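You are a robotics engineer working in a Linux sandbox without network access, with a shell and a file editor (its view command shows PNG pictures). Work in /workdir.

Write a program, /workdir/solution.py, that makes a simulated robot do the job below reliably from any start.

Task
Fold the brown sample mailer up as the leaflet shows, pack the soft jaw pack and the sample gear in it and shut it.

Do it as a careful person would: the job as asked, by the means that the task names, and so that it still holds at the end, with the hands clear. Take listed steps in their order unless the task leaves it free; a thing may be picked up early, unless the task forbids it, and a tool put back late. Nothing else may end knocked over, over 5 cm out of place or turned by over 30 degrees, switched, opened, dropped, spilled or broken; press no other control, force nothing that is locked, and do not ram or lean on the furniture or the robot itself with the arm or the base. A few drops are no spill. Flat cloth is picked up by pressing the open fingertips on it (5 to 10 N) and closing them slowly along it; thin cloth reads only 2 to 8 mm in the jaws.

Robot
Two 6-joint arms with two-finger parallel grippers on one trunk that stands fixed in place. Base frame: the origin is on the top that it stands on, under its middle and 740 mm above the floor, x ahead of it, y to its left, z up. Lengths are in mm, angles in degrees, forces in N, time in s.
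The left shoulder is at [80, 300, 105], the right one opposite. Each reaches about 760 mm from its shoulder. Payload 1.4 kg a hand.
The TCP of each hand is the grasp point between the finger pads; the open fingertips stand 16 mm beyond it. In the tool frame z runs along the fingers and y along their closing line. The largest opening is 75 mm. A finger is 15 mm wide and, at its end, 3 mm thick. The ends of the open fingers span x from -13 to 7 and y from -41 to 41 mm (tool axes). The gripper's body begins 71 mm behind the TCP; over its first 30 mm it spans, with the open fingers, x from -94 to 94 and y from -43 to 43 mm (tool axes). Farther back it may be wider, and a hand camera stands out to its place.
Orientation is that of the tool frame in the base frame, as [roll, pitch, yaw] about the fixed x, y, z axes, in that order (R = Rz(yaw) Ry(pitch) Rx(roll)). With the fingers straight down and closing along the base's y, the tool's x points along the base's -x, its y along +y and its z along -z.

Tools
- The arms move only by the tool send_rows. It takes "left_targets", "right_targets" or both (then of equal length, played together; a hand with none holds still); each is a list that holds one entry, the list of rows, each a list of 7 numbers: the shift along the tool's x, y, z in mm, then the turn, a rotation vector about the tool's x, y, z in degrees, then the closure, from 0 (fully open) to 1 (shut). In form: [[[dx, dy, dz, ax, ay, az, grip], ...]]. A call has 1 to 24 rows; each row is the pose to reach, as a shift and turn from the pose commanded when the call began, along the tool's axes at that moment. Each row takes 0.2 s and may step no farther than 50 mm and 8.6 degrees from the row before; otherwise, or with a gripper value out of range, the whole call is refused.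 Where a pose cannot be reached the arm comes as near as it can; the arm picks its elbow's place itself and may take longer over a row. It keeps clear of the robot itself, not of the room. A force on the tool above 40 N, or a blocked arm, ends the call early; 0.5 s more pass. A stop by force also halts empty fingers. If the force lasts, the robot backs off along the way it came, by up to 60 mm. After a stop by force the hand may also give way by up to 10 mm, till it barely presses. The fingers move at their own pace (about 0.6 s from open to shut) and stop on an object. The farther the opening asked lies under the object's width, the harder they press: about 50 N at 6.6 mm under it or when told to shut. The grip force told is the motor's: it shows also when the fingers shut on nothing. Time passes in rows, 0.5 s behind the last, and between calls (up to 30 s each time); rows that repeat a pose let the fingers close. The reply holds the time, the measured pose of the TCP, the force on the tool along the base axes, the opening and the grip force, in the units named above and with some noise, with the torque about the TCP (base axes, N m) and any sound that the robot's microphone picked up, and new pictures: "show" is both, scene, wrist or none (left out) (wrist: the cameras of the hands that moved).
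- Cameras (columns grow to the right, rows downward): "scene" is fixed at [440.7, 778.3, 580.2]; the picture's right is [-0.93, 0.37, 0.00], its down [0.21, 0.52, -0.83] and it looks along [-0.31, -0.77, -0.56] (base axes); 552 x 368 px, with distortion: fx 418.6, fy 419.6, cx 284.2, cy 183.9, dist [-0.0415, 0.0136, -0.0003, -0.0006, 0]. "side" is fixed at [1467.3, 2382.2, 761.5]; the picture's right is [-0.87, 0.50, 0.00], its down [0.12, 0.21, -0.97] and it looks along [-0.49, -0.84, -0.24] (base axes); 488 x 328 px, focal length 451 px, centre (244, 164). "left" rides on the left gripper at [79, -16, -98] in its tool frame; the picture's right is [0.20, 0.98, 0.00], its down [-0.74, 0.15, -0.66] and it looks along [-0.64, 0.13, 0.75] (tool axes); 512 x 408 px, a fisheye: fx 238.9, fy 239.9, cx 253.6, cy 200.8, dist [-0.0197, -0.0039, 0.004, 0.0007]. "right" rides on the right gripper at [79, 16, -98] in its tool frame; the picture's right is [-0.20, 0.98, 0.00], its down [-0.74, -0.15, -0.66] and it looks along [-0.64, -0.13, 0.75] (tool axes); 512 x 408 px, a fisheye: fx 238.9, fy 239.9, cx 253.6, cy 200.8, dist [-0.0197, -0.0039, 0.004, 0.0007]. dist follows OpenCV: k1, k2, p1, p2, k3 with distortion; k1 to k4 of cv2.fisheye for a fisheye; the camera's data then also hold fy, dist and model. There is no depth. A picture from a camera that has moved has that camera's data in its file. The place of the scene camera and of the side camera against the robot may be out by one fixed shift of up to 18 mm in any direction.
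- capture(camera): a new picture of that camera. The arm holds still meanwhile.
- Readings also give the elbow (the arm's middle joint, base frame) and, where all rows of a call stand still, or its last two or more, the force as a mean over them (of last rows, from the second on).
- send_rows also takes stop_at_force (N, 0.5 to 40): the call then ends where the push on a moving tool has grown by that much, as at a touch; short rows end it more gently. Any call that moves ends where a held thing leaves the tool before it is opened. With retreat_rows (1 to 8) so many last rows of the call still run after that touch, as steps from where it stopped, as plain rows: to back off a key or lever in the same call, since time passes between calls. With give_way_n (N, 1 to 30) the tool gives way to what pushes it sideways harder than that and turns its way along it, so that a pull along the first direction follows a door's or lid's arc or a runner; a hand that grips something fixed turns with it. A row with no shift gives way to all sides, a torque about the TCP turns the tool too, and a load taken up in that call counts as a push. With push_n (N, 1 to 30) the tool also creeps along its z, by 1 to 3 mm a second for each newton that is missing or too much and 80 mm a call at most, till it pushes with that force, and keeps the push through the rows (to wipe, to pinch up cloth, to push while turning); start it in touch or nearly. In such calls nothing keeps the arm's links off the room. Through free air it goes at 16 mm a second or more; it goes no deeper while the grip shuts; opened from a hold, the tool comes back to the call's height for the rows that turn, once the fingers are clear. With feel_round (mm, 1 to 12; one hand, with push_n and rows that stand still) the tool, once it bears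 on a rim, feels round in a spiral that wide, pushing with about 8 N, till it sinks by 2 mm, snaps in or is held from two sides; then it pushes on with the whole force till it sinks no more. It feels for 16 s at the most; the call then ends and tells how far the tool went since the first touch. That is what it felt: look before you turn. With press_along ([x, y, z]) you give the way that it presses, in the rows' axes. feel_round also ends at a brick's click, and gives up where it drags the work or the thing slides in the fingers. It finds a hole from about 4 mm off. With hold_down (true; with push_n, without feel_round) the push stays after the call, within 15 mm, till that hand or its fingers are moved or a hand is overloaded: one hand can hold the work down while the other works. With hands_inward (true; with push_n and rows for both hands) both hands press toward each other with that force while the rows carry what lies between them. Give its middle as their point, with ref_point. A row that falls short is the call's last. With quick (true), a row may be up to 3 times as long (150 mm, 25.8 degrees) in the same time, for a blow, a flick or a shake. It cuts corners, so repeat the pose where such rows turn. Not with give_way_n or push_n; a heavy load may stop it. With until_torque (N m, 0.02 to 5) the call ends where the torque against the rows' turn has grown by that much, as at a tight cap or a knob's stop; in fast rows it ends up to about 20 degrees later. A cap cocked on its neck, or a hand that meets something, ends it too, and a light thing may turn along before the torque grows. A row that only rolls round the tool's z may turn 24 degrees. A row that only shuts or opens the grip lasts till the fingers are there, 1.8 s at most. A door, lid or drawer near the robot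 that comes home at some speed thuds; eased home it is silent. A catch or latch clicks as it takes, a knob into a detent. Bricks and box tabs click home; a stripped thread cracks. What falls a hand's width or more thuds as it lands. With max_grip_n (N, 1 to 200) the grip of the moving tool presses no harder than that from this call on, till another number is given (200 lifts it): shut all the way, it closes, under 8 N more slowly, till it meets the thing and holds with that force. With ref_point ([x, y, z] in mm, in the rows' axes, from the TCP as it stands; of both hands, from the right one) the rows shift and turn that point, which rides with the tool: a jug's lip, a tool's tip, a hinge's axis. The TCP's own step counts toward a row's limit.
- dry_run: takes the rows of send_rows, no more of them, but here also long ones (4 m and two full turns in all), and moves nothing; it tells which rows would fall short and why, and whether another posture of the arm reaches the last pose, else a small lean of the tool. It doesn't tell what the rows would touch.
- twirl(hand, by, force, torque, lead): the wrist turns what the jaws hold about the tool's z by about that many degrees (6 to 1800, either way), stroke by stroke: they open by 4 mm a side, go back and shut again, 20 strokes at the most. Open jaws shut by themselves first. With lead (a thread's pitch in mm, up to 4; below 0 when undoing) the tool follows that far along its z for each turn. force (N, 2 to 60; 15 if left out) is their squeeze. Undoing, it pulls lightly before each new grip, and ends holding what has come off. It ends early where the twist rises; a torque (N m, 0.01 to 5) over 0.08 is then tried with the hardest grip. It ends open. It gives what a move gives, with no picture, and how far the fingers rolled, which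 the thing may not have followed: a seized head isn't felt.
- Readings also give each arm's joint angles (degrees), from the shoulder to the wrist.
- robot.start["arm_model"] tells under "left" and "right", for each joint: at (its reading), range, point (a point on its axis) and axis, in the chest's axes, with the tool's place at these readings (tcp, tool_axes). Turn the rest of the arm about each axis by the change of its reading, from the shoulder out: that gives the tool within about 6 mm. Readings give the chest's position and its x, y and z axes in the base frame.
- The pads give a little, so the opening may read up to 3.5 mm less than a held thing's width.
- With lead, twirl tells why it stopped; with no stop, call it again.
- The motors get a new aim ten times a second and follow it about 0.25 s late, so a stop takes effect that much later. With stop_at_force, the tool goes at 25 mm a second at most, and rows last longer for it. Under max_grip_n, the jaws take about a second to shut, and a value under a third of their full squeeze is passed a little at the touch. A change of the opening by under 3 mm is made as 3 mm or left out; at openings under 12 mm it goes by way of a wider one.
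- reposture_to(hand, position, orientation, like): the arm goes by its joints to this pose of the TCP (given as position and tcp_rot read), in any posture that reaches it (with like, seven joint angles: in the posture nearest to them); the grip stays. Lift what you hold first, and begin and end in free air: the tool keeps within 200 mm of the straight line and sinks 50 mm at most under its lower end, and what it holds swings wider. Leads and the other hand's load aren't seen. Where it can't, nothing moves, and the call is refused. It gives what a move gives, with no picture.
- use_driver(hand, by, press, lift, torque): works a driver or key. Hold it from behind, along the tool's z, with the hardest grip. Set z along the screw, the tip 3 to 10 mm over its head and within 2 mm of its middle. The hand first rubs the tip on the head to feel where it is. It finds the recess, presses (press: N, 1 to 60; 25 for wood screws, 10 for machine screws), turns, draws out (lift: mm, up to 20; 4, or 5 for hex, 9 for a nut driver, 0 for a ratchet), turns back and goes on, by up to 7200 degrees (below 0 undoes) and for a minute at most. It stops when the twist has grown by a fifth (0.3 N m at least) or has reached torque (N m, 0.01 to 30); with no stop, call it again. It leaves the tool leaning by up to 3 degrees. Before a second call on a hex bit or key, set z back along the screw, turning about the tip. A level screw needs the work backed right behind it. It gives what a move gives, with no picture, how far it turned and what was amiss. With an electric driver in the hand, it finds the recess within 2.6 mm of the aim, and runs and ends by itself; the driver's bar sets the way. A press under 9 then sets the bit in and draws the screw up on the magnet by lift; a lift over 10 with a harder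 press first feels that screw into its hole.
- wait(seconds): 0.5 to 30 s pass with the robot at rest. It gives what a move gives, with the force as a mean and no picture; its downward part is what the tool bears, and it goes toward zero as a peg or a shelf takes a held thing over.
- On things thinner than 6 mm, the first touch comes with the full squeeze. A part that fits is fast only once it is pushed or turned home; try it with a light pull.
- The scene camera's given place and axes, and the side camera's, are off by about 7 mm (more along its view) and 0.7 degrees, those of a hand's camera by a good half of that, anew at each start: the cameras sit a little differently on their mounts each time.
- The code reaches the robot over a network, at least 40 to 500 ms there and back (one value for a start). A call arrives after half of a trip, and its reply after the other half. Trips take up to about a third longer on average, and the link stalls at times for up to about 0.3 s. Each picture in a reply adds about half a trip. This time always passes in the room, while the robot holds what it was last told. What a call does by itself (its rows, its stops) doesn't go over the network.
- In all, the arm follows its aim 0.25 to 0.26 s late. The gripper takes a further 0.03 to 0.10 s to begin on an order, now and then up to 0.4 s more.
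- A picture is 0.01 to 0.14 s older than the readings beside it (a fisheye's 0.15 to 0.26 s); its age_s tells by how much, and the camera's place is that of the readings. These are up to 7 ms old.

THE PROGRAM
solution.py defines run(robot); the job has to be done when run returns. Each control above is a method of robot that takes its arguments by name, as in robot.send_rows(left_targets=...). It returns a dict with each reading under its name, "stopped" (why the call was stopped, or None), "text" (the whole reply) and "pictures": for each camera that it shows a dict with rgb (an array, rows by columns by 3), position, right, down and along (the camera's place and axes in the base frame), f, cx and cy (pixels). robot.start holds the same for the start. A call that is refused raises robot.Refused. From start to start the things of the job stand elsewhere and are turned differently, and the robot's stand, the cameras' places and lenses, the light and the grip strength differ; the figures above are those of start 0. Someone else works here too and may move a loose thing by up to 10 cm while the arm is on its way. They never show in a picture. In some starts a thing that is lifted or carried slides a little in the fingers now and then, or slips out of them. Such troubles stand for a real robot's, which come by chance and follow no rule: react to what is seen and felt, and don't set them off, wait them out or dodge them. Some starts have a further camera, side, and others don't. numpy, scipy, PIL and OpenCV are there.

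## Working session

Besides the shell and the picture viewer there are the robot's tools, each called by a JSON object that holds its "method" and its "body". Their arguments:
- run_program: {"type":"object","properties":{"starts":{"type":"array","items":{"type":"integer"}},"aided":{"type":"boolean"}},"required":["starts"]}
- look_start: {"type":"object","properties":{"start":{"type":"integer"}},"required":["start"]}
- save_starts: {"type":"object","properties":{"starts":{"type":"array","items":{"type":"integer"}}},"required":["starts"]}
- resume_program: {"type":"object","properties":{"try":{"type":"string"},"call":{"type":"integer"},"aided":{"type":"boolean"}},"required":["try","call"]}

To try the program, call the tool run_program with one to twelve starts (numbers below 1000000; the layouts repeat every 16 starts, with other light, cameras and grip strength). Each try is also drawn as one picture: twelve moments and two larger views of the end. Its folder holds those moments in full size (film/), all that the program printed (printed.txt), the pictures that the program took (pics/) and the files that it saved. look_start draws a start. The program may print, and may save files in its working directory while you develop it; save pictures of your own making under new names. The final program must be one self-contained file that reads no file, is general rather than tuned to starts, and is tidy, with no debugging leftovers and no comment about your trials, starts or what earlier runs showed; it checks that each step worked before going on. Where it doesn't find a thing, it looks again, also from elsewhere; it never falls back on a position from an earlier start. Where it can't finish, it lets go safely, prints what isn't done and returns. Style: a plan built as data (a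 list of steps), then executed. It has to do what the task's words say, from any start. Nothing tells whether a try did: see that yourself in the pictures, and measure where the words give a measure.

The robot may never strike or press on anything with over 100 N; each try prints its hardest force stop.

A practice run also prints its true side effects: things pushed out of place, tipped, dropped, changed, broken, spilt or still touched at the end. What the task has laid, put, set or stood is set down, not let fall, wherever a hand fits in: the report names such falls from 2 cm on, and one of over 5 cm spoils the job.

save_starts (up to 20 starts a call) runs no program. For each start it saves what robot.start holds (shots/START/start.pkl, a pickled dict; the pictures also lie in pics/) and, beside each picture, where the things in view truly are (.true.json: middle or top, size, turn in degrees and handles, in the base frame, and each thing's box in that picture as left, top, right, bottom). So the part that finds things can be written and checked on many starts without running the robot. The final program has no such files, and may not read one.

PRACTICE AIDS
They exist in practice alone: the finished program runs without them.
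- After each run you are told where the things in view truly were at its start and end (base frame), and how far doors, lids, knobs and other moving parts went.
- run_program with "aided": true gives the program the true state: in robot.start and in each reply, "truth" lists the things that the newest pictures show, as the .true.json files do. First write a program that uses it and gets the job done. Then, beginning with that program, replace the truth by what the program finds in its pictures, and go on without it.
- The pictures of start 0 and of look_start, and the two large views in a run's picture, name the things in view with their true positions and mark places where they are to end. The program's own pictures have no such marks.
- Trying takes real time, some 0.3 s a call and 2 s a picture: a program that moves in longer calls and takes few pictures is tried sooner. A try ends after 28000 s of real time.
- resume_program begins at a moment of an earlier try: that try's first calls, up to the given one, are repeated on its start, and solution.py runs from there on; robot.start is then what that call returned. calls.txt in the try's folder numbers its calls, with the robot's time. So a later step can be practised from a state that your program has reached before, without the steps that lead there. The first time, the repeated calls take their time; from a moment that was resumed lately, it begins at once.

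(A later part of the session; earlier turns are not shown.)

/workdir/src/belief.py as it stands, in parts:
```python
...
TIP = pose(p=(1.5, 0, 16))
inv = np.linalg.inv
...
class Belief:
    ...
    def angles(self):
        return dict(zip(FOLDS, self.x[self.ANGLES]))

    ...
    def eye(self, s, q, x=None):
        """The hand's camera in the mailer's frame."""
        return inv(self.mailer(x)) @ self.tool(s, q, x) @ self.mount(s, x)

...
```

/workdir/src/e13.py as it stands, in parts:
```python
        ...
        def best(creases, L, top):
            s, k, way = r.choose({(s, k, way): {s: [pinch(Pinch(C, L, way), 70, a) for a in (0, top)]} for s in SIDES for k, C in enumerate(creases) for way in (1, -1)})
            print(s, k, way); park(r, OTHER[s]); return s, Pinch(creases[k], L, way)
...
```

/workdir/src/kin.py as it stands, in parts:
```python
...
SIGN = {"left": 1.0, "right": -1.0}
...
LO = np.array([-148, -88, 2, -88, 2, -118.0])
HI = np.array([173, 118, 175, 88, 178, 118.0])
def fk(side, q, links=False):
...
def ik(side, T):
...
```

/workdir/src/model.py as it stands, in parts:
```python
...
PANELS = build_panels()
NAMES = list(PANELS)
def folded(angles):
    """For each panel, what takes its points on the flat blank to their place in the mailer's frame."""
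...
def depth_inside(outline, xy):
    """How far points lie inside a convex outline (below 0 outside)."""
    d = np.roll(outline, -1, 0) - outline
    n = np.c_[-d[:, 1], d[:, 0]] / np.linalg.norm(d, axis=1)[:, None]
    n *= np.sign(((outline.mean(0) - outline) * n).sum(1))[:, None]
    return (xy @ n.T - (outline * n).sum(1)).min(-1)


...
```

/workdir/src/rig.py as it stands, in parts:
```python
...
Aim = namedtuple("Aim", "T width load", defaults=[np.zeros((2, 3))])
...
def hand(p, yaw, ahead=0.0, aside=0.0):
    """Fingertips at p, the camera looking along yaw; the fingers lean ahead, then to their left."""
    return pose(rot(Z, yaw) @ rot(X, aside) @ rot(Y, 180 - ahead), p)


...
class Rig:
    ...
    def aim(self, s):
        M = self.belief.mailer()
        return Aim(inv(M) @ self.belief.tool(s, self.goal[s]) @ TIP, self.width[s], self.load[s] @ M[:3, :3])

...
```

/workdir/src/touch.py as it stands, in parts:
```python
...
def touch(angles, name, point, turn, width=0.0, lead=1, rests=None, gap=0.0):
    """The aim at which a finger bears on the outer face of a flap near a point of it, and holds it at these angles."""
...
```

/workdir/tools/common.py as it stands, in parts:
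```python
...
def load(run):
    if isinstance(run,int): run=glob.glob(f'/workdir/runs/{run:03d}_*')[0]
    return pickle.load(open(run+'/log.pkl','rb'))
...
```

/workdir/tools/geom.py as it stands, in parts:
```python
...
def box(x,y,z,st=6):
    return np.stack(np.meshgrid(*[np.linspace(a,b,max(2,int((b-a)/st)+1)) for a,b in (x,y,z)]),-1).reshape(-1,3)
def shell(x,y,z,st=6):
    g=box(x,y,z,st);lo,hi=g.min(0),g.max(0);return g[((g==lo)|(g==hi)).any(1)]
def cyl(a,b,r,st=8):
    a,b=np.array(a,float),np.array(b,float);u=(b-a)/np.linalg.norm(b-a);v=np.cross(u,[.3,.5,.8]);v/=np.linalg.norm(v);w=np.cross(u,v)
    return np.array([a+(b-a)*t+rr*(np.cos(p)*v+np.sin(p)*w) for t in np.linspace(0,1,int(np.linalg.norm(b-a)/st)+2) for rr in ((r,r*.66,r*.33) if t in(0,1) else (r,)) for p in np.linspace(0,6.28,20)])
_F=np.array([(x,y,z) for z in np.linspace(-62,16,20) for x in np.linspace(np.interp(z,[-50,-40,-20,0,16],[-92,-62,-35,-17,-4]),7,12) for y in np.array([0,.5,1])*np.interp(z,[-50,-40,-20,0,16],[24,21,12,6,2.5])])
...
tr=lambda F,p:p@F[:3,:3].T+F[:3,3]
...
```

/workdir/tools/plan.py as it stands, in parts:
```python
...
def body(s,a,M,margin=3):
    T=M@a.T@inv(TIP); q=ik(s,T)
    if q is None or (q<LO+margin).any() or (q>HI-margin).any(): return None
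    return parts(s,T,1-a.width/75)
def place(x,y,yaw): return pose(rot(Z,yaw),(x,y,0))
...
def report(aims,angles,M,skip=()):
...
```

```bash
cd /workdir; cat >> src/ops.py <<'E'


def worker(g):
    """With the front wall towards the robot: the hand on the mailer's side g."""
    return "right" if g > 0 else "left"


def side_name(g):
    return "left" if g > 0 else "right"


def ear_push(wall, upright, angle, bearing=True, gap=0.0):
    name = f"left {wall} ear"
    if wall == "front":
        point, turn = (76, 138), (-90, 28, np.interp(angle, [0, 145], [-5, 10]))
    else:
        point, turn = (-np.interp(angle, [0, 90], [90, 78]), 138), (-90, 25, -38)
    return touch({wall: upright, name: angle}, name, point, turn, rests={name: 0} if bearing else None, gap=gap)
E
cat > /tmp/b.py <<'E'
exec(open('/workdir/tools/plan.py').read())
M=place(280,0,180)
for hx,hy,ah,asd,w in ((0,-35,25,0,60),):
  H=Aim(hand((hx,hy,3),90,ah,asd),w)
  for wall in('front','back'):
    for a in (0,30,60,90,120,145):
        A={'front':72,'back':76,'tuck':13,'lid':4,f'left {wall} ear':a}
        if wall=='back': A['left front ear']=83
        p=ear_push(wall,A[wall],a)
        print(wall,a,p.T[:3,3].round(),p.load[0].round(1),report({'right':p,'left':H},A,M,skip=(f'left {wall} ear','base')))
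E
python3 /tmp/b.py
```

```text
front 0 [ 81. 138.  14.] [0. 0. 0.] r q[ 44 -27 149  35  73 -44] m6 fl65 po150 ob60 sg63 F21.1:front B44.4:plate/front | l q[ 46  10 119  32  73 -41] m36 fl65 po182 ob182 sg80 F15.7:back B0.0:motor/tuck | hh69 fm/fm
front 30 [ 61. 143.  20.] [-0.4 -0.2  0.1] r q[ 36 -21 143  39  69 -51] m12 fl74 po176 ob84 sg80 F14.8:left outer B49.9:plate/front | l q[ 46  10 119  32  73 -41] m36 fl65 po182 ob182 sg80 F15.7:back B0.0:motor/tuck | hh74 fm/fm
front 60 [ 36. 132.  28.] [-0.3 -0.5  0.1] r q[ 33 -12 134  42  66 -53] m21 fl83 po198 ob114 sg80 F22.6:left outer B48.7:motor/tuck | l q[ 46  10 119  32  73 -41] m36 fl65 po182 ob182 sg80 F15.7:back B0.0:motor/tuck | hh65 plate/fm
front 90 [ 22. 106.  33.] [-0.  -0.9  0. ] r q[ 35  -4 126  44  65 -51] m29 fl88 po209 ob137 sg80 F27.1:left outer B14.1:motor/tuck | l q[ 46  10 119  32  73 -41] m36 fl65 po182 ob182 sg80 F15.7:back B0.0:motor/tuck | hh41 plate/fm
front 120 [24. 80. 32.] [ 0.5 -1.  -0.2] r q[ 39   1 122  44  64 -47] m33 fl87 po208 ob147 sg80 F29.7:left outer B0.0:motor/tuck | l q[ 46  10 119  32  73 -41] m36 fl65 po182 ob182 sg80 F15.7:back B0.0:motor/tuck | hh16 plate/fm
front 145 [35. 63. 28.] [ 1.1 -0.9 -0.4] r q[ 42   4 121  43  63 -43] m34 fl83 po200 ob147 sg80 F23.9:front B0.0:motor/tuck | l q[ 46  10 119  32  73 -41] m36 fl65 po182 ob182 sg80 F15.7:back B0.0:motor/tuck | hh2 plate/fm
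back 0 [-124.  138.   19.] [0. 0. 0.] r q[ 29  -2 143  -5  84 -68] m12 fl45 po244 ob152 sg80 F0.0:lid B0.0:plate/lid | l q[ 46  10 119  32  73 -41] m36 fl65 po182 ob182 sg80 F15.7:back B0.0:motor/tuck | hh62 fp/fp
back 30 [-79. 153.  26.] [ 0.3 -0.2  0.1] r q[ 31 -15 151  -1  86 -66] m4 fl52 po235 ob114 sg80 F21.8:left wing B23.2:plate/left wing | l q[ 46  10 119  32  73 -41] m36 fl65 po182 ob182 sg80 F15.7:back B0.0:motor/tuck | hh77 fp/fm
back 60 [-35. 132.  33.] [ 0.3 -0.5  0.1] r q[ 43 -22 154   4  94 -57] m1 fl59 po197 ob101 sg80 F14.1:left front ear B21.4:plate/left front ear | l q[ 46  10 119  32  73 -41] m36 fl65 po182 ob182 sg80 F15.7:back B0.0:motor/tuck | hh55 fm/fp
back 90 [-20. 105.  32.] [ 0.  -0.9  0. ] r q[ 52 -19 152   4 100 -51] m3 fl58 po173 ob109 sg80 F1.7:left front ear B14.4:plate/front | l q[ 46  10 119  32  73 -41] m36 fl65 po182 ob182 sg80 F15.7:back B0.0:motor/tuck | hh28 fm/fp
back 120 [-23.  78.  32.] [-0.6 -1.1 -0.1] r q[ 55 -13 148   2 102 -49] m7 fl58 po166 ob128 sg80 F0.0:left front ear B2.5:plate/left front ear | l q[ 46  10 119  32  73 -41] m36 fl65 po182 ob182 sg80 F15.7:back B0.0:motor/tuck | hh5 plate/fm
back 145 [-35.  62.  29.] [-1.1 -0.9 -0.3] r q[ 55  -8 145   0 102 -49] m10 fl55 po166 ob143 sg80 F4.4:left front ear B0.0:plate/left front ear | l q[ 46  10 119  32  73 -41] m36 fl65 po182 ob182 sg80 F15.7:back B0.0:motor/tuck | hh1 plate/fm
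```

```bash
cd /workdir; cat tools/geom.py tools/common.py; which gcc cc; python3 -c "import numba" 2>&1 | tail -1
```

```text
from scipy.spatial import cKDTree
def box(x,y,z,st=6):
    return np.stack(np.meshgrid(*[np.linspace(a,b,max(2,int((b-a)/st)+1)) for a,b in (x,y,z)]),-1).reshape(-1,3)
def shell(x,y,z,st=6):
    g=box(x,y,z,st);lo,hi=g.min(0),g.max(0);return g[((g==lo)|(g==hi)).any(1)]
def cyl(a,b,r,st=8):
    a,b=np.array(a,float),np.array(b,float);u=(b-a)/np.linalg.norm(b-a);v=np.cross(u,[.3,.5,.8]);v/=np.linalg.norm(v);w=np.cross(u,v)
    return np.array([a+(b-a)*t+rr*(np.cos(p)*v+np.sin(p)*w) for t in np.linspace(0,1,int(np.linalg.norm(b-a)/st)+2) for rr in ((r,r*.66,r*.33) if t in(0,1) else (r,)) for p in np.linspace(0,6.28,20)])
_F=np.array([(x,y,z) for z in np.linspace(-62,16,20) for x in np.linspace(np.interp(z,[-50,-40,-20,0,16],[-92,-62,-35,-17,-4]),7,12) for y in np.array([0,.5,1])*np.interp(z,[-50,-40,-20,0,16],[24,21,12,6,2.5])])
_P=dict(plate=shell((-94,7),(-45,45),(-86,-62)),cyl=cyl((-44,0,-86),(-44,0,-195),29),cam=shell((72,96),(-12,12),(-120,-96)),motor=cyl((-30,0,74),(-100,0,74),32),pitch=cyl((0,-35,0),(0,35,0),32),fore=cyl((-60,0,40),(-60,0,245),28,14),upper=cyl((0,0,0),(0,0,264),35,14))
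tr=lambda F,p:p@F[:3,:3].T+F[:3,3]
def parts(s,T,g):
    q=ik(s,T);_,P=fk(s,q,True)
    o=37.5*(1-g)
    c=np.array([84,-16*SIGN[s],-108])
    return dict(fp=tr(T,_F+(0,o,0)),fm=tr(T,(_F+(0,o,0))*(1,-1,1)),plate=tr(T,_P['plate']),cyl=tr(T,_P['cyl']),cam=tr(T,np.r_[_P['cam']+(0,c[1],0),np.linspace((-15,0,-120),c,14)]),
      motor=tr(P[2],_P['motor']),pitch=tr(P[2],_P['pitch']),fore=tr(P[1],_P['fore']),upper=tr(P[0],_P['upper']))
def cloud(p):
    return np.vstack(list(p.values())),np.concatenate([[k]*len(v) for k,v in p.items()])
def gap(a,b):
    (A,na),(B,nb)=cloud(a),cloud(b)
    d,i=cKDTree(A).query(B,distance_upper_bound=80);j=d.argmin()
    return (d[j],na[i[j]],nb[j]) if np.isfinite(d[j]) else (80,'','')
def pole(a):
    A,n=cloud(a);d=np.hypot(A[:,0],A[:,1])-np.where(A[:,2]<80,46,20);return d.min(),n[d.argmin()]
def floor(a):
    d={k:v[:,2].min() for k,v in a.items() if k not in('fp','fm')};k=min(d,key=d.get);return d[k],k
import sys, pickle, json, glob, os
for f in ('kin','cam','model','track','belief'): exec(open(f'/workdir/src/{f}.py').read())
np.set_printoptions(precision=1,suppress=True,linewidth=200)
def load(run):
    if isinstance(run,int): run=glob.glob(f'/workdir/runs/{run:03d}_*')[0]
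    return pickle.load(open(run+'/log.pkl','rb'))
def rectify(cam,F,x0,x1,y0,y1,s,T=None,grid=10):
    xs=np.arange(x0,x1,1/s);ys=np.arange(y0,y1,1/s)
    gx,gy=np.meshgrid(xs,ys)
    P=np.stack([gx,gy,0*gx],-1)@F[:3,:3].T+F[:3,3]
    uv=cam.project(P,T).astype(np.float32)
    im=cv2.remap(cam.rgb,uv[...,0],uv[...,1],cv2.INTER_CUBIC)[...,::-1].copy()
    if grid:
        ov=im.copy()
        for x in range(int(np.ceil(x0/grid))*grid,int(x1),grid):
            cv2.line(ov,(int((x-x0)*s),0),(int((x-x0)*s),im.shape[0]),(255,255,0) if x%(5*grid) else (0,0,255),1)
            if x%(2*grid)==0: cv2.putText(im,str(x),(int((x-x0)*s)+1,12),0,0.4,(255,0,0),1)
        for y in range(int(np.ceil(y0/grid))*grid,int(y1),grid):
            cv2.line(ov,(0,int((y-y0)*s)),(im.shape[1],int((y-y0)*s)),(255,255,0) if y%(5*grid) else (0,0,255),1)
            if y%(2*grid)==0: cv2.putText(im,str(y),(1,int((y-y0)*s)-1),0,0.4,(255,0,0),1)
        im=cv2.addWeighted(im,0.7,ov,0.3,0)
    return im
def reading(d,s): return from_rpy(d[s+'_position'],d[s+'_tcp_rot'])
def overlay(view,fit,scale=2):
    im=cv2.resize(view.rgb[...,::-1],None,fx=scale,fy=scale,interpolation=cv2.INTER_CUBIC)
    T,a=fit['state']; P=edge_points(folded(a),T[:3,3])[0]; uv=view.project(P,T)
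    for p,g,s in zip(uv,fit['good'],fit['seen']):
        if s: cv2.circle(im,tuple(int(round((v+.5)*scale-.5)) for v in p),1,(0,255,0) if g else (0,0,255),-1)
    return im
ModuleNotFoundError: No module named 'numba'which: no gcc in (/usr/local/sbin:/usr/local/bin:/usr/sbin:/usr/bin:/sbin:/bin)
which: no cc in (/usr/local/sbin:/usr/local/bin:/usr/sbin:/usr/bin:/sbin:/bin)
```

```bash
cd /workdir; cat > tools/opt.py <<'E'
"""fast signed clearances + a small CMA optimiser. keys = [(aims{side:Aim}, angles, skip{side:panels})]"""
exec(open('/workdir/tools/plan.py').read())
from scipy.spatial import ConvexHull
_FZ=np.array([(x,y*np.interp(z,[-62,-40,-20,0,16],[24,21,12,6,2.5]),z) for z in(-62,-50,-40,-20,0,16) for x in(np.interp(z,[-50,-40,-20,0,16],[-92,-62,-35,-17,-4]),7) for y in(0,1)])
def _hull(P):
    e=ConvexHull(P).equations; return e[np.unique(e.round(3),axis=0,return_index=True)[1]]
_H=[_hull(_FZ[(_FZ[:,2]>=a)&(_FZ[:,2]<=b)]) for a,b in((-20,16),(-40,-20),(-62,-40))]
def sd_box(p,lo,hi):
    d=np.maximum(np.array(lo)-p,p-np.array(hi)); return np.sqrt((np.maximum(d,0)**2).sum(1))+np.minimum(d.max(1),0)
def sd_cyl(p,a,b,r):
    a=np.array(a,float); u=np.array(b,float)-a; L=np.sqrt(u@u); u/=L; v=p-a; t=v@u
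    d1=np.sqrt(np.maximum((v*v).sum(1)-t*t,0))-r; d2=abs(t-L/2)-L/2
    return np.hypot(np.maximum(d1,0),np.maximum(d2,0))+np.minimum(np.maximum(d1,d2),0)
loc=lambda F,p:(p-F[:3,3])@F[:3,:3]
_C=dict(f=_F[::7],plate=shell((-94,7),(-45,45),(-86,-62),16),cyl=cyl((-44,0,-86),(-44,0,-195),29,25)[::2],cam=shell((72,96),(-12,12),(-120,-96),24),motor=cyl((-30,0,74),(-100,0,74),32,30)[::2],pitch=cyl((0,-35,0),(0,35,0),32,35)[::2],fore=cyl((-60,0,40),(-60,0,245),28,40)[::3])
class Arm:
    def __init__(a,s,aim,M):
        a.s=s; a.T=M@aim.T@inv(TIP); a.q=ik(s,a.T); a.o=aim.width/2
        if a.q is None: return
        a.P=fk(s,a.q,True)[1]; cy=-16*SIGN[s]
        a.fing=tr(a.T,np.r_[_C['f']+(0,a.o,0),(_C['f']+(0,a.o,0))*(1,-1,1)])
        a.hand=tr(a.T,np.r_[_C['plate'],_C['cam']+(0,cy,0)])
        a.body=np.r_[a.hand,tr(a.T,_C['cyl']),tr(a.P[2],np.r_[_C['motor'],_C['pitch']])]; a.fore=tr(a.P[1],_C['fore'])
    def fingers(a,p):
        p=loc(a.T,p); p[:,1]=abs(p[:,1])-a.o
        return np.min([(p@h[:,:3].T+h[:,3]).max(1) for h in _H],0)
    def rest(a,p):
        t=loc(a.T,p); w=loc(a.P[2],p); cy=-16*SIGN[a.s]
        return dict(plate=sd_box(t,(-94,-45,-86),(7,45,-62)).min(),cyl=sd_cyl(t,(-44,0,-86),(-44,0,-195),29).min(),cam=min(sd_box(t,(72,cy-12,-120),(96,cy+12,-96)).min(),sd_cyl(t,(-15,0,-120),(84,cy,-108),6).min()),
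            motor=min(sd_cyl(w,(-30,0,74),(-100,0,74),32).min(),sd_cyl(w,(0,-35,0),(0,35,0),32).min()),fore=sd_cyl(loc(a.P[1],p),(-60,0,40),(-60,0,245),28).min())
def _pts(o,st=9):
    g=box((o[:,0].min(),o[:,0].max()),(o[:,1].min(),o[:,1].max()),(1.5,1.5),14)[::2]; g=g[depth_inside(o,g[:,:2])>2]
    e=np.vstack([np.linspace(a,b,int(np.linalg.norm(b-a)/6)+2)[:-1] for a,b in zip(o,np.roll(o,-1,0))]); return np.r_[g,np.c_[e,np.full(len(e),1.5)]]
_PTS={n:_pts(PANELS[n][3]) for n in NAMES}; _LAB=np.concatenate([[i]*len(_PTS[n]) for i,n in enumerate(NAMES)]); _CACHE={}
def card(angles,M):
    k=(tuple(sorted(angles.items())),M.tobytes())
    if k not in _CACHE:
        if len(_CACHE)>3000: _CACHE.clear()
        F=folded(angles); P=np.vstack([tr(M@F[n],_PTS[n]) for n in NAMES]); up=P[:,2]>4.5; _CACHE[k]=P[up],_LAB[up]
    return _CACHE[k]
def margins(aims,angles,M,skip=()):
    o={}; A={s:Arm(s,a,M) for s,a in aims.items()}; P,lab=card(angles,M)
    for s,a in A.items():
        c=s[0]
        if a.q is None: return {c+'reach':-100-np.linalg.norm(a.T[:3,3]-a.T[:3,2]*166-(60,300*SIGN[s],105))/10}
        m=np.minimum(a.q-LO,HI-a.q)-(0,0,15,0,10,0); o[f'{c}:q{m.argmin()+1}']=m.min()*1.5
        o[c+':floor']=a.body[:,2].min()-3
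        B=np.r_[a.body,a.fing]; o[c+':pole']=(np.hypot(B[:,0],B[:,1])-np.where(B[:,2]<80,46,20)).min()-5
        o[c+':base']=np.hypot(np.maximum(np.hypot(B[:,0]-60,abs(B[:,1])-300)-45,0),np.maximum(B[:,2]-140,0)).min()-12
        H=np.r_[a.hand,a.fing]; o[c+':self']=min(sd_cyl(loc(a.P[1],H),(-60,0,40),(-60,0,245),28).min(),sd_cyl(loc(a.P[0],H),(0,0,0),(0,0,264),35).min())-5
        if len(P):
            r=a.rest(P); k=min(r,key=r.get); o[f'{c}:{k}/card']=r[k]-1.5
            keep=~np.isin(lab,[NAMES.index(n) for n in skip]); keep&=((P-a.T[:3,3])**2).sum(1)<130**2
            if keep.any(): d=a.fingers(P[keep]); o[f'{c}:fing/{NAMES[lab[keep][d.argmin()]]}']=(d.min()-1.5)*1.7
    if len(A)==2:
        l,r=A.values(); v=[]
        for a,b in((l,r),(r,l)):
            B=np.r_[b.body,b.fing,b.fore]; v+=[*a.rest(B).values(),a.fingers(b.fing).min()]
        o['hh']=min(v)-10
    return o
def worst(keys,Ms,show=False):
    v=[]
    for aims,ang,skip in keys:
        o={}
        for M in Ms:
            for k,x in margins(aims,ang,M,skip).items(): o[k]=min(x,o.get(k,1e9))
        v+=list(o.values())
        if show: print('   ',' '.join(f'{k}={x:.0f}' for k,x in sorted(o.items(),key=lambda t:t[1])[:4]),*[a.T[:3,3].round() for a in aims.values()])
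    v=np.array(v); m=v.min(); return m-4*np.log(np.exp(-(np.minimum(v,30)-m)/4).sum())*0.5,m
def cma(f,x0,sd,iters=40,lam=16,seed=0):
    rng=np.random.default_rng(seed); n=len(x0); m=np.array(x0,float); sd=np.array(sd,float); C=np.eye(n); mu=lam//2; w=np.log(mu+.5)-np.log(np.arange(1,mu+1)); w/=w.sum(); me=1/(w@w); sg=1.; ps=np.zeros(n); cs=(me+2)/(n+me+5); cm=min(.4,2*me/(n*n+me)+.05); best=(f(m),m)
    for it in range(iters):
        A=np.linalg.cholesky(C); z=rng.normal(size=(lam,n)); y=z@A.T; X_=m+sg*y*sd; v=np.array([f(x) for x in X_]); o=np.argsort(-v)[:mu]
        if v[o[0]]>best[0]: best=(v[o[0]],X_[o[0]])
        m=m+sg*(w@y[o])*sd; C=(1-cm)*C+cm*(y[o].T*w)@y[o]; ps=(1-cs)*ps+np.sqrt(cs*(2-cs)*me)*(w@z[o]); sg*=np.exp(cs/1.5*(np.linalg.norm(ps)/np.sqrt(n)-1))
    return best
def tune(make,spec,Ms,iters=30,seed=0,pen=None,show=True):
    """spec: name -> (start, sd, lo, hi); make(**params) -> keys"""
    names=list(spec); S=np.array([spec[n] for n in names],float)
    def f(x):
        c=np.clip(x,S[:,2],S[:,3]); p=dict(zip(names,c))
        try: k=make(**p)
        except ValueError: return -500
        return worst(k,Ms)[0]-3*(((x-c)/S[:,1])**2).sum()-(pen(**p) if pen else 0)
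    v,x=cma(f,S[:,0],S[:,1],iters,seed=seed); p={n:int(round(a)) for n,a in zip(names,np.clip(x,S[:,2],S[:,3]))}
    print(round(worst(make(**p),Ms)[1]),p,flush=True)
    if show: worst(make(**p),Ms,True)
    return p
E
cat > /tmp/o1.py <<'E'
exec(open('/workdir/tools/opt.py').read())
import time
Ms=[place(285,0,180)]
wall=sys.argv[1]; sg=1 if wall=='front' else -1; n=f'left {wall} ear'
def make(yaw,ah0,ah1,as0,as1,h0,h1,hx,hy,hyaw,hah,has):
    K=[]
    for a in (0,40,80,115,145):
        A={'front':75,'back':76,'tuck':13,'lid':4,n:a}; u=a/145
        if sys.argv[2]=='second': A['left front ear' if wall=='back' else 'left back ear']=83
        p=touch(A,n,(sg*(h0+(h1-h0)*u),138),(yaw,ah0+(ah1-ah0)*u,as0+(as1-as0)*u))
        K.append(({'right':p,'left':Aim(hand((hx,hy,3),hyaw,hah,has),0)},A,(n,)))
    return K
t=time.time()
for yaw in (-90,180):
  tune(make,dict(yaw=(yaw,25,-270,0),ah0=(15,15,-40,40),ah1=(15,15,-40,40),as0=(0,15,-50,50),as1=(0,15,-50,50),h0=(80,8,70,95),h1=(80,8,70,95),hx=(0,15,-35,35),hy=(-50,15,-75,0),hyaw=(120,30,0,270),hah=(20,10,-30,30),has=(0,10,-25,25)),Ms,25)
print(time.time()-t)
E
export OMP_NUM_THREADS=1 OPENBLAS_NUM_THREADS=1; (python3 /tmp/o1.py front first > /tmp/1.txt; python3 /tmp/o1.py front second >> /tmp/1.txt) & (python3 /tmp/o1.py back first > /tmp/2.txt;  python3 /tmp/o1.py back second >> /tmp/2.txt); wait; cat /tmp/1.txt /tmp/2.txt
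```

```text
21 {'yaw': -58, 'ah0': 26, 'ah1': 16, 'as0': -8, 'as1': -24, 'h0': 73, 'h1': 92, 'hx': 14, 'hy': -31, 'hyaw': 168, 'hah': 26, 'has': -16}
    l:plate/card=23 r:q3=24 l:fing/front=35 l:q3=41 [ 83. 138.  11.] [ 14. -31.   3.]
    l:plate/card=23 r:q3=32 l:fing/front=35 l:q3=41 [ 44. 135.  27.] [ 14. -31.   3.]
    l:plate/card=23 l:fing/front=35 r:q3=36 r:fing/front=37 [ 25. 113.  38.] [ 14. -31.   3.]
    l:plate/card=23 r:fing/front=33 l:fing/front=35 r:q3=37 [23. 87. 43.] [ 14. -31.   3.]
    r:fing/front=21 l:plate/card=23 hh=30 l:fing/front=35 [32. 67. 44.] [ 14. -31.   3.]
9 {'yaw': -57, 'ah0': 2, 'ah1': 10, 'as0': 8, 'as1': -30, 'h0': 79, 'h1': 77, 'hx': 4, 'hy': -34, 'hyaw': 64, 'hah': 30, 'has': 11}
    l:motor/card=9 r:fing/front=15 hh=18 r:plate/card=27 [ 89. 138.  16.] [  4. -34.   3.]
    l:motor/card=9 r:fing/front=21 l:fing/front=39 r:plate/card=43 [ 52. 142.  25.] [  4. -34.   3.]
    l:motor/card=9 r:fing/front=25 hh=33 l:fing/front=39 [ 25. 123.  32.] [  4. -34.   3.]
    l:motor/card=9 r:fing/front=20 hh=24 r:q3=35 [16. 96. 34.] [  4. -34.   3.]
    l:motor/card=9 r:fing/front=14 hh=23 r:q3=26 [16. 76. 33.] [  4. -34.   3.]
10.001707553863525
21 {'yaw': -58, 'ah0': 26, 'ah1': 16, 'as0': -8, 'as1': -24, 'h0': 73, 'h1': 92, 'hx': 14, 'hy': -31, 'hyaw': 168, 'hah': 26, 'has': -16}
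    l:plate/card=23 r:q3=24 l:fing/front=35 l:q3=41 [ 83. 138.  11.] [ 14. -31.   3.]
    l:plate/card=23 r:q3=32 l:fing/front=35 l:q3=41 [ 44. 135.  27.] [ 14. -31.   3.]
    l:plate/card=23 l:fing/front=35 r:q3=36 r:fing/front=37 [ 25. 113.  38.] [ 14. -31.   3.]
    l:plate/card=23 r:fing/front=33 l:fing/front=35 r:q3=37 [23. 87. 43.] [ 14. -31.   3.]
    r:fing/front=21 l:plate/card=23 hh=30 l:fing/front=35 [32. 67. 44.] [ 14. -31.   3.]
9 {'yaw': -57, 'ah0': 2, 'ah1': 10, 'as0': 8, 'as1': -30, 'h0': 79, 'h1': 77, 'hx': 4, 'hy': -34, 'hyaw': 64, 'hah': 30, 'has': 11}
    l:motor/card=9 r:fing/front=15 hh=18 r:plate/card=27 [ 89. 138.  16.] [  4. -34.   3.]
    l:motor/card=9 r:fing/front=21 l:fing/front=39 r:plate/card=43 [ 52. 142.  25.] [  4. -34.   3.]
    l:motor/card=9 r:fing/front=25 hh=33 l:fing/front=39 [ 25. 123.  32.] [  4. -34.   3.]
    l:motor/card=9 r:fing/front=20 hh=24 r:q3=35 [16. 96. 34.] [  4. -34.   3.]
    l:motor/card=9 r:fing/front=14 hh=23 r:q3=26 [16. 76. 33.] [  4. -34.   3.]
9.852440595626831
10 {'yaw': -63, 'ah0': 38, 'ah1': 40, 'as0': -38, 'as1': -31, 'h0': 80, 'h1': 70, 'hx': 9, 'hy': -26, 'hyaw': 78, 'hah': 30, 'has': 11}
    r:plate/card=10 r:q6=12 l:plate/card=13 r:floor=18 [-100.  138.   15.] [  9. -26.   3.]
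    l:plate/card=13 r:q6=17 r:floor=29 r:plate/card=38 [-45. 136.  25.] [  9. -26.   3.]
    l:plate/card=13 r:q3=18 r:floor=32 r:plate/card=33 [-21. 108.  28.] [  9. -26.   3.]
    l:plate/card=13 r:q3=21 r:plate/card=24 r:floor=30 [-21.  80.  26.] [  9. -26.   3.]
    r:plate/card=11 l:plate/card=13 hh=21 r:floor=25 [-32.  63.  21.] [  9. -26.   3.]
-2 {'yaw': -27, 'ah0': -10, 'ah1': 16, 'as0': -50, 'as1': -50, 'h0': 93, 'h1': 88, 'hx': 21, 'hy': 0, 'hyaw': 69, 'hah': 30, 'has': -1}
    r:q6=-2 r:plate/card=-0 l:motor/card=1 r:floor=19 [-141.  138.   18.] [21.  0.  3.]
    r:q6=-2 l:motor/card=1 r:plate/card=22 r:fing/left front ear=22 [-51. 139.  39.] [21.  0.  3.]
    l:motor/card=1 r:q3=2 r:fing/left front ear=21 r:plate/card=23 [-25. 108.  44.] [21.  0.  3.]
    l:motor/card=1 r:q6=3 r:plate/card=15 r:fing/left front ear=22 [-26.  80.  42.] [21.  0.  3.]
    r:q6=-2 l:motor/card=1 r:plate/card=11 hh=14 [-36.  63.  39.] [21.  0.  3.]
10.23976445198059
8 {'yaw': -58, 'ah0': 23, 'ah1': 35, 'as0': -42, 'as1': -34, 'h0': 94, 'h1': 77, 'hx': 21, 'hy': -13, 'hyaw': 58, 'hah': 30, 'has': 8}
    r:plate/card=8 l:motor/card=14 r:fing/left wing=18 r:q6=22 [-101.  138.   29.] [ 21. -13.   3.]
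    l:motor/card=14 r:q3=17 l:fing/front=24 r:plate/card=39 [-49. 138.  37.] [ 21. -13.   3.]
    l:motor/card=14 r:q3=16 l:fing/front=24 r:fing/left front ear=26 [-24. 109.  38.] [ 21. -13.   3.]
    l:motor/card=14 r:fing/left front ear=17 hh=20 r:q3=21 [-23.  80.  34.] [ 21. -13.   3.]
    hh=11 l:motor/card=14 r:plate/card=16 l:fing/front=24 [-34.  63.  28.] [ 21. -13.   3.]
-8 {'yaw': -60, 'ah0': 40, 'ah1': 40, 'as0': -19, 'as1': -10, 'h0': 83, 'h1': 70, 'hx': 24, 'hy': -20, 'hyaw': 93, 'hah': 19, 'has': 20}
    r:plate/card=-8 l:fing/front=-1 l:plate/card=0 r:fing/left wing=2 [-84. 138.  21.] [ 24. -20.   3.]
    l:fing/front=-1 l:plate/card=0 r:plate/card=10 r:q6=11 [-44. 135.  28.] [ 24. -20.   3.]
    l:fing/front=-1 l:plate/card=0 r:plate/card=7 hh=25 [-22. 109.  30.] [ 24. -20.   3.]
    l:fing/front=-1 r:plate/card=-0 l:plate/card=0 hh=13 [-21.  81.  27.] [ 24. -20.   3.]
    r:plate/card=-6 l:fing/front=-1 l:plate/card=0 r:fing/left wing=5 [-32.  62.  21.] [ 24. -20.   3.]
9.878087520599365
```

```bash
cd /workdir; ls src tools; wc -l src/*.py tools/*.py
```

```text
src:
belief.py
cam.py
dbg.py
dev.py
e1.py
e10.py
e11.py
e12.py
e13.py
e2.py
e3.py
e4.py
e5.py
e6.py
e7.py
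e8.py
e9.py
kin.py
model.py
ops.py
prim.py
rig.py
touch.py
track.py
track_old.py

tools:
common.py
geom.py
mk.sh
mock.py
mont.py
opt.py
plan.py
show.py
   86 src/belief.py
   56 src/cam.py
   92 src/dbg.py
  141 src/dev.py
   28 src/e1.py
   12 src/e10.py
   35 src/e11.py
   38 src/e12.py
   14 src/e13.py
   27 src/e2.py
   34 src/e3.py
   30 src/e4.py
   21 src/e5.py
   30 src/e6.py
   27 src/e7.py
   31 src/e8.py
   18 src/e9.py
   73 src/kin.py
   85 src/model.py
  169 src/ops.py
   39 src/prim.py
  156 src/rig.py
   41 src/touch.py
  132 src/track.py
  139 src/track_old.py
   29 tools/common.py
   27 tools/geom.py
   63 tools/mock.py
   15 tools/mont.py
   88 tools/opt.py
   66 tools/plan.py
   22 tools/show.py
 1864 total
```

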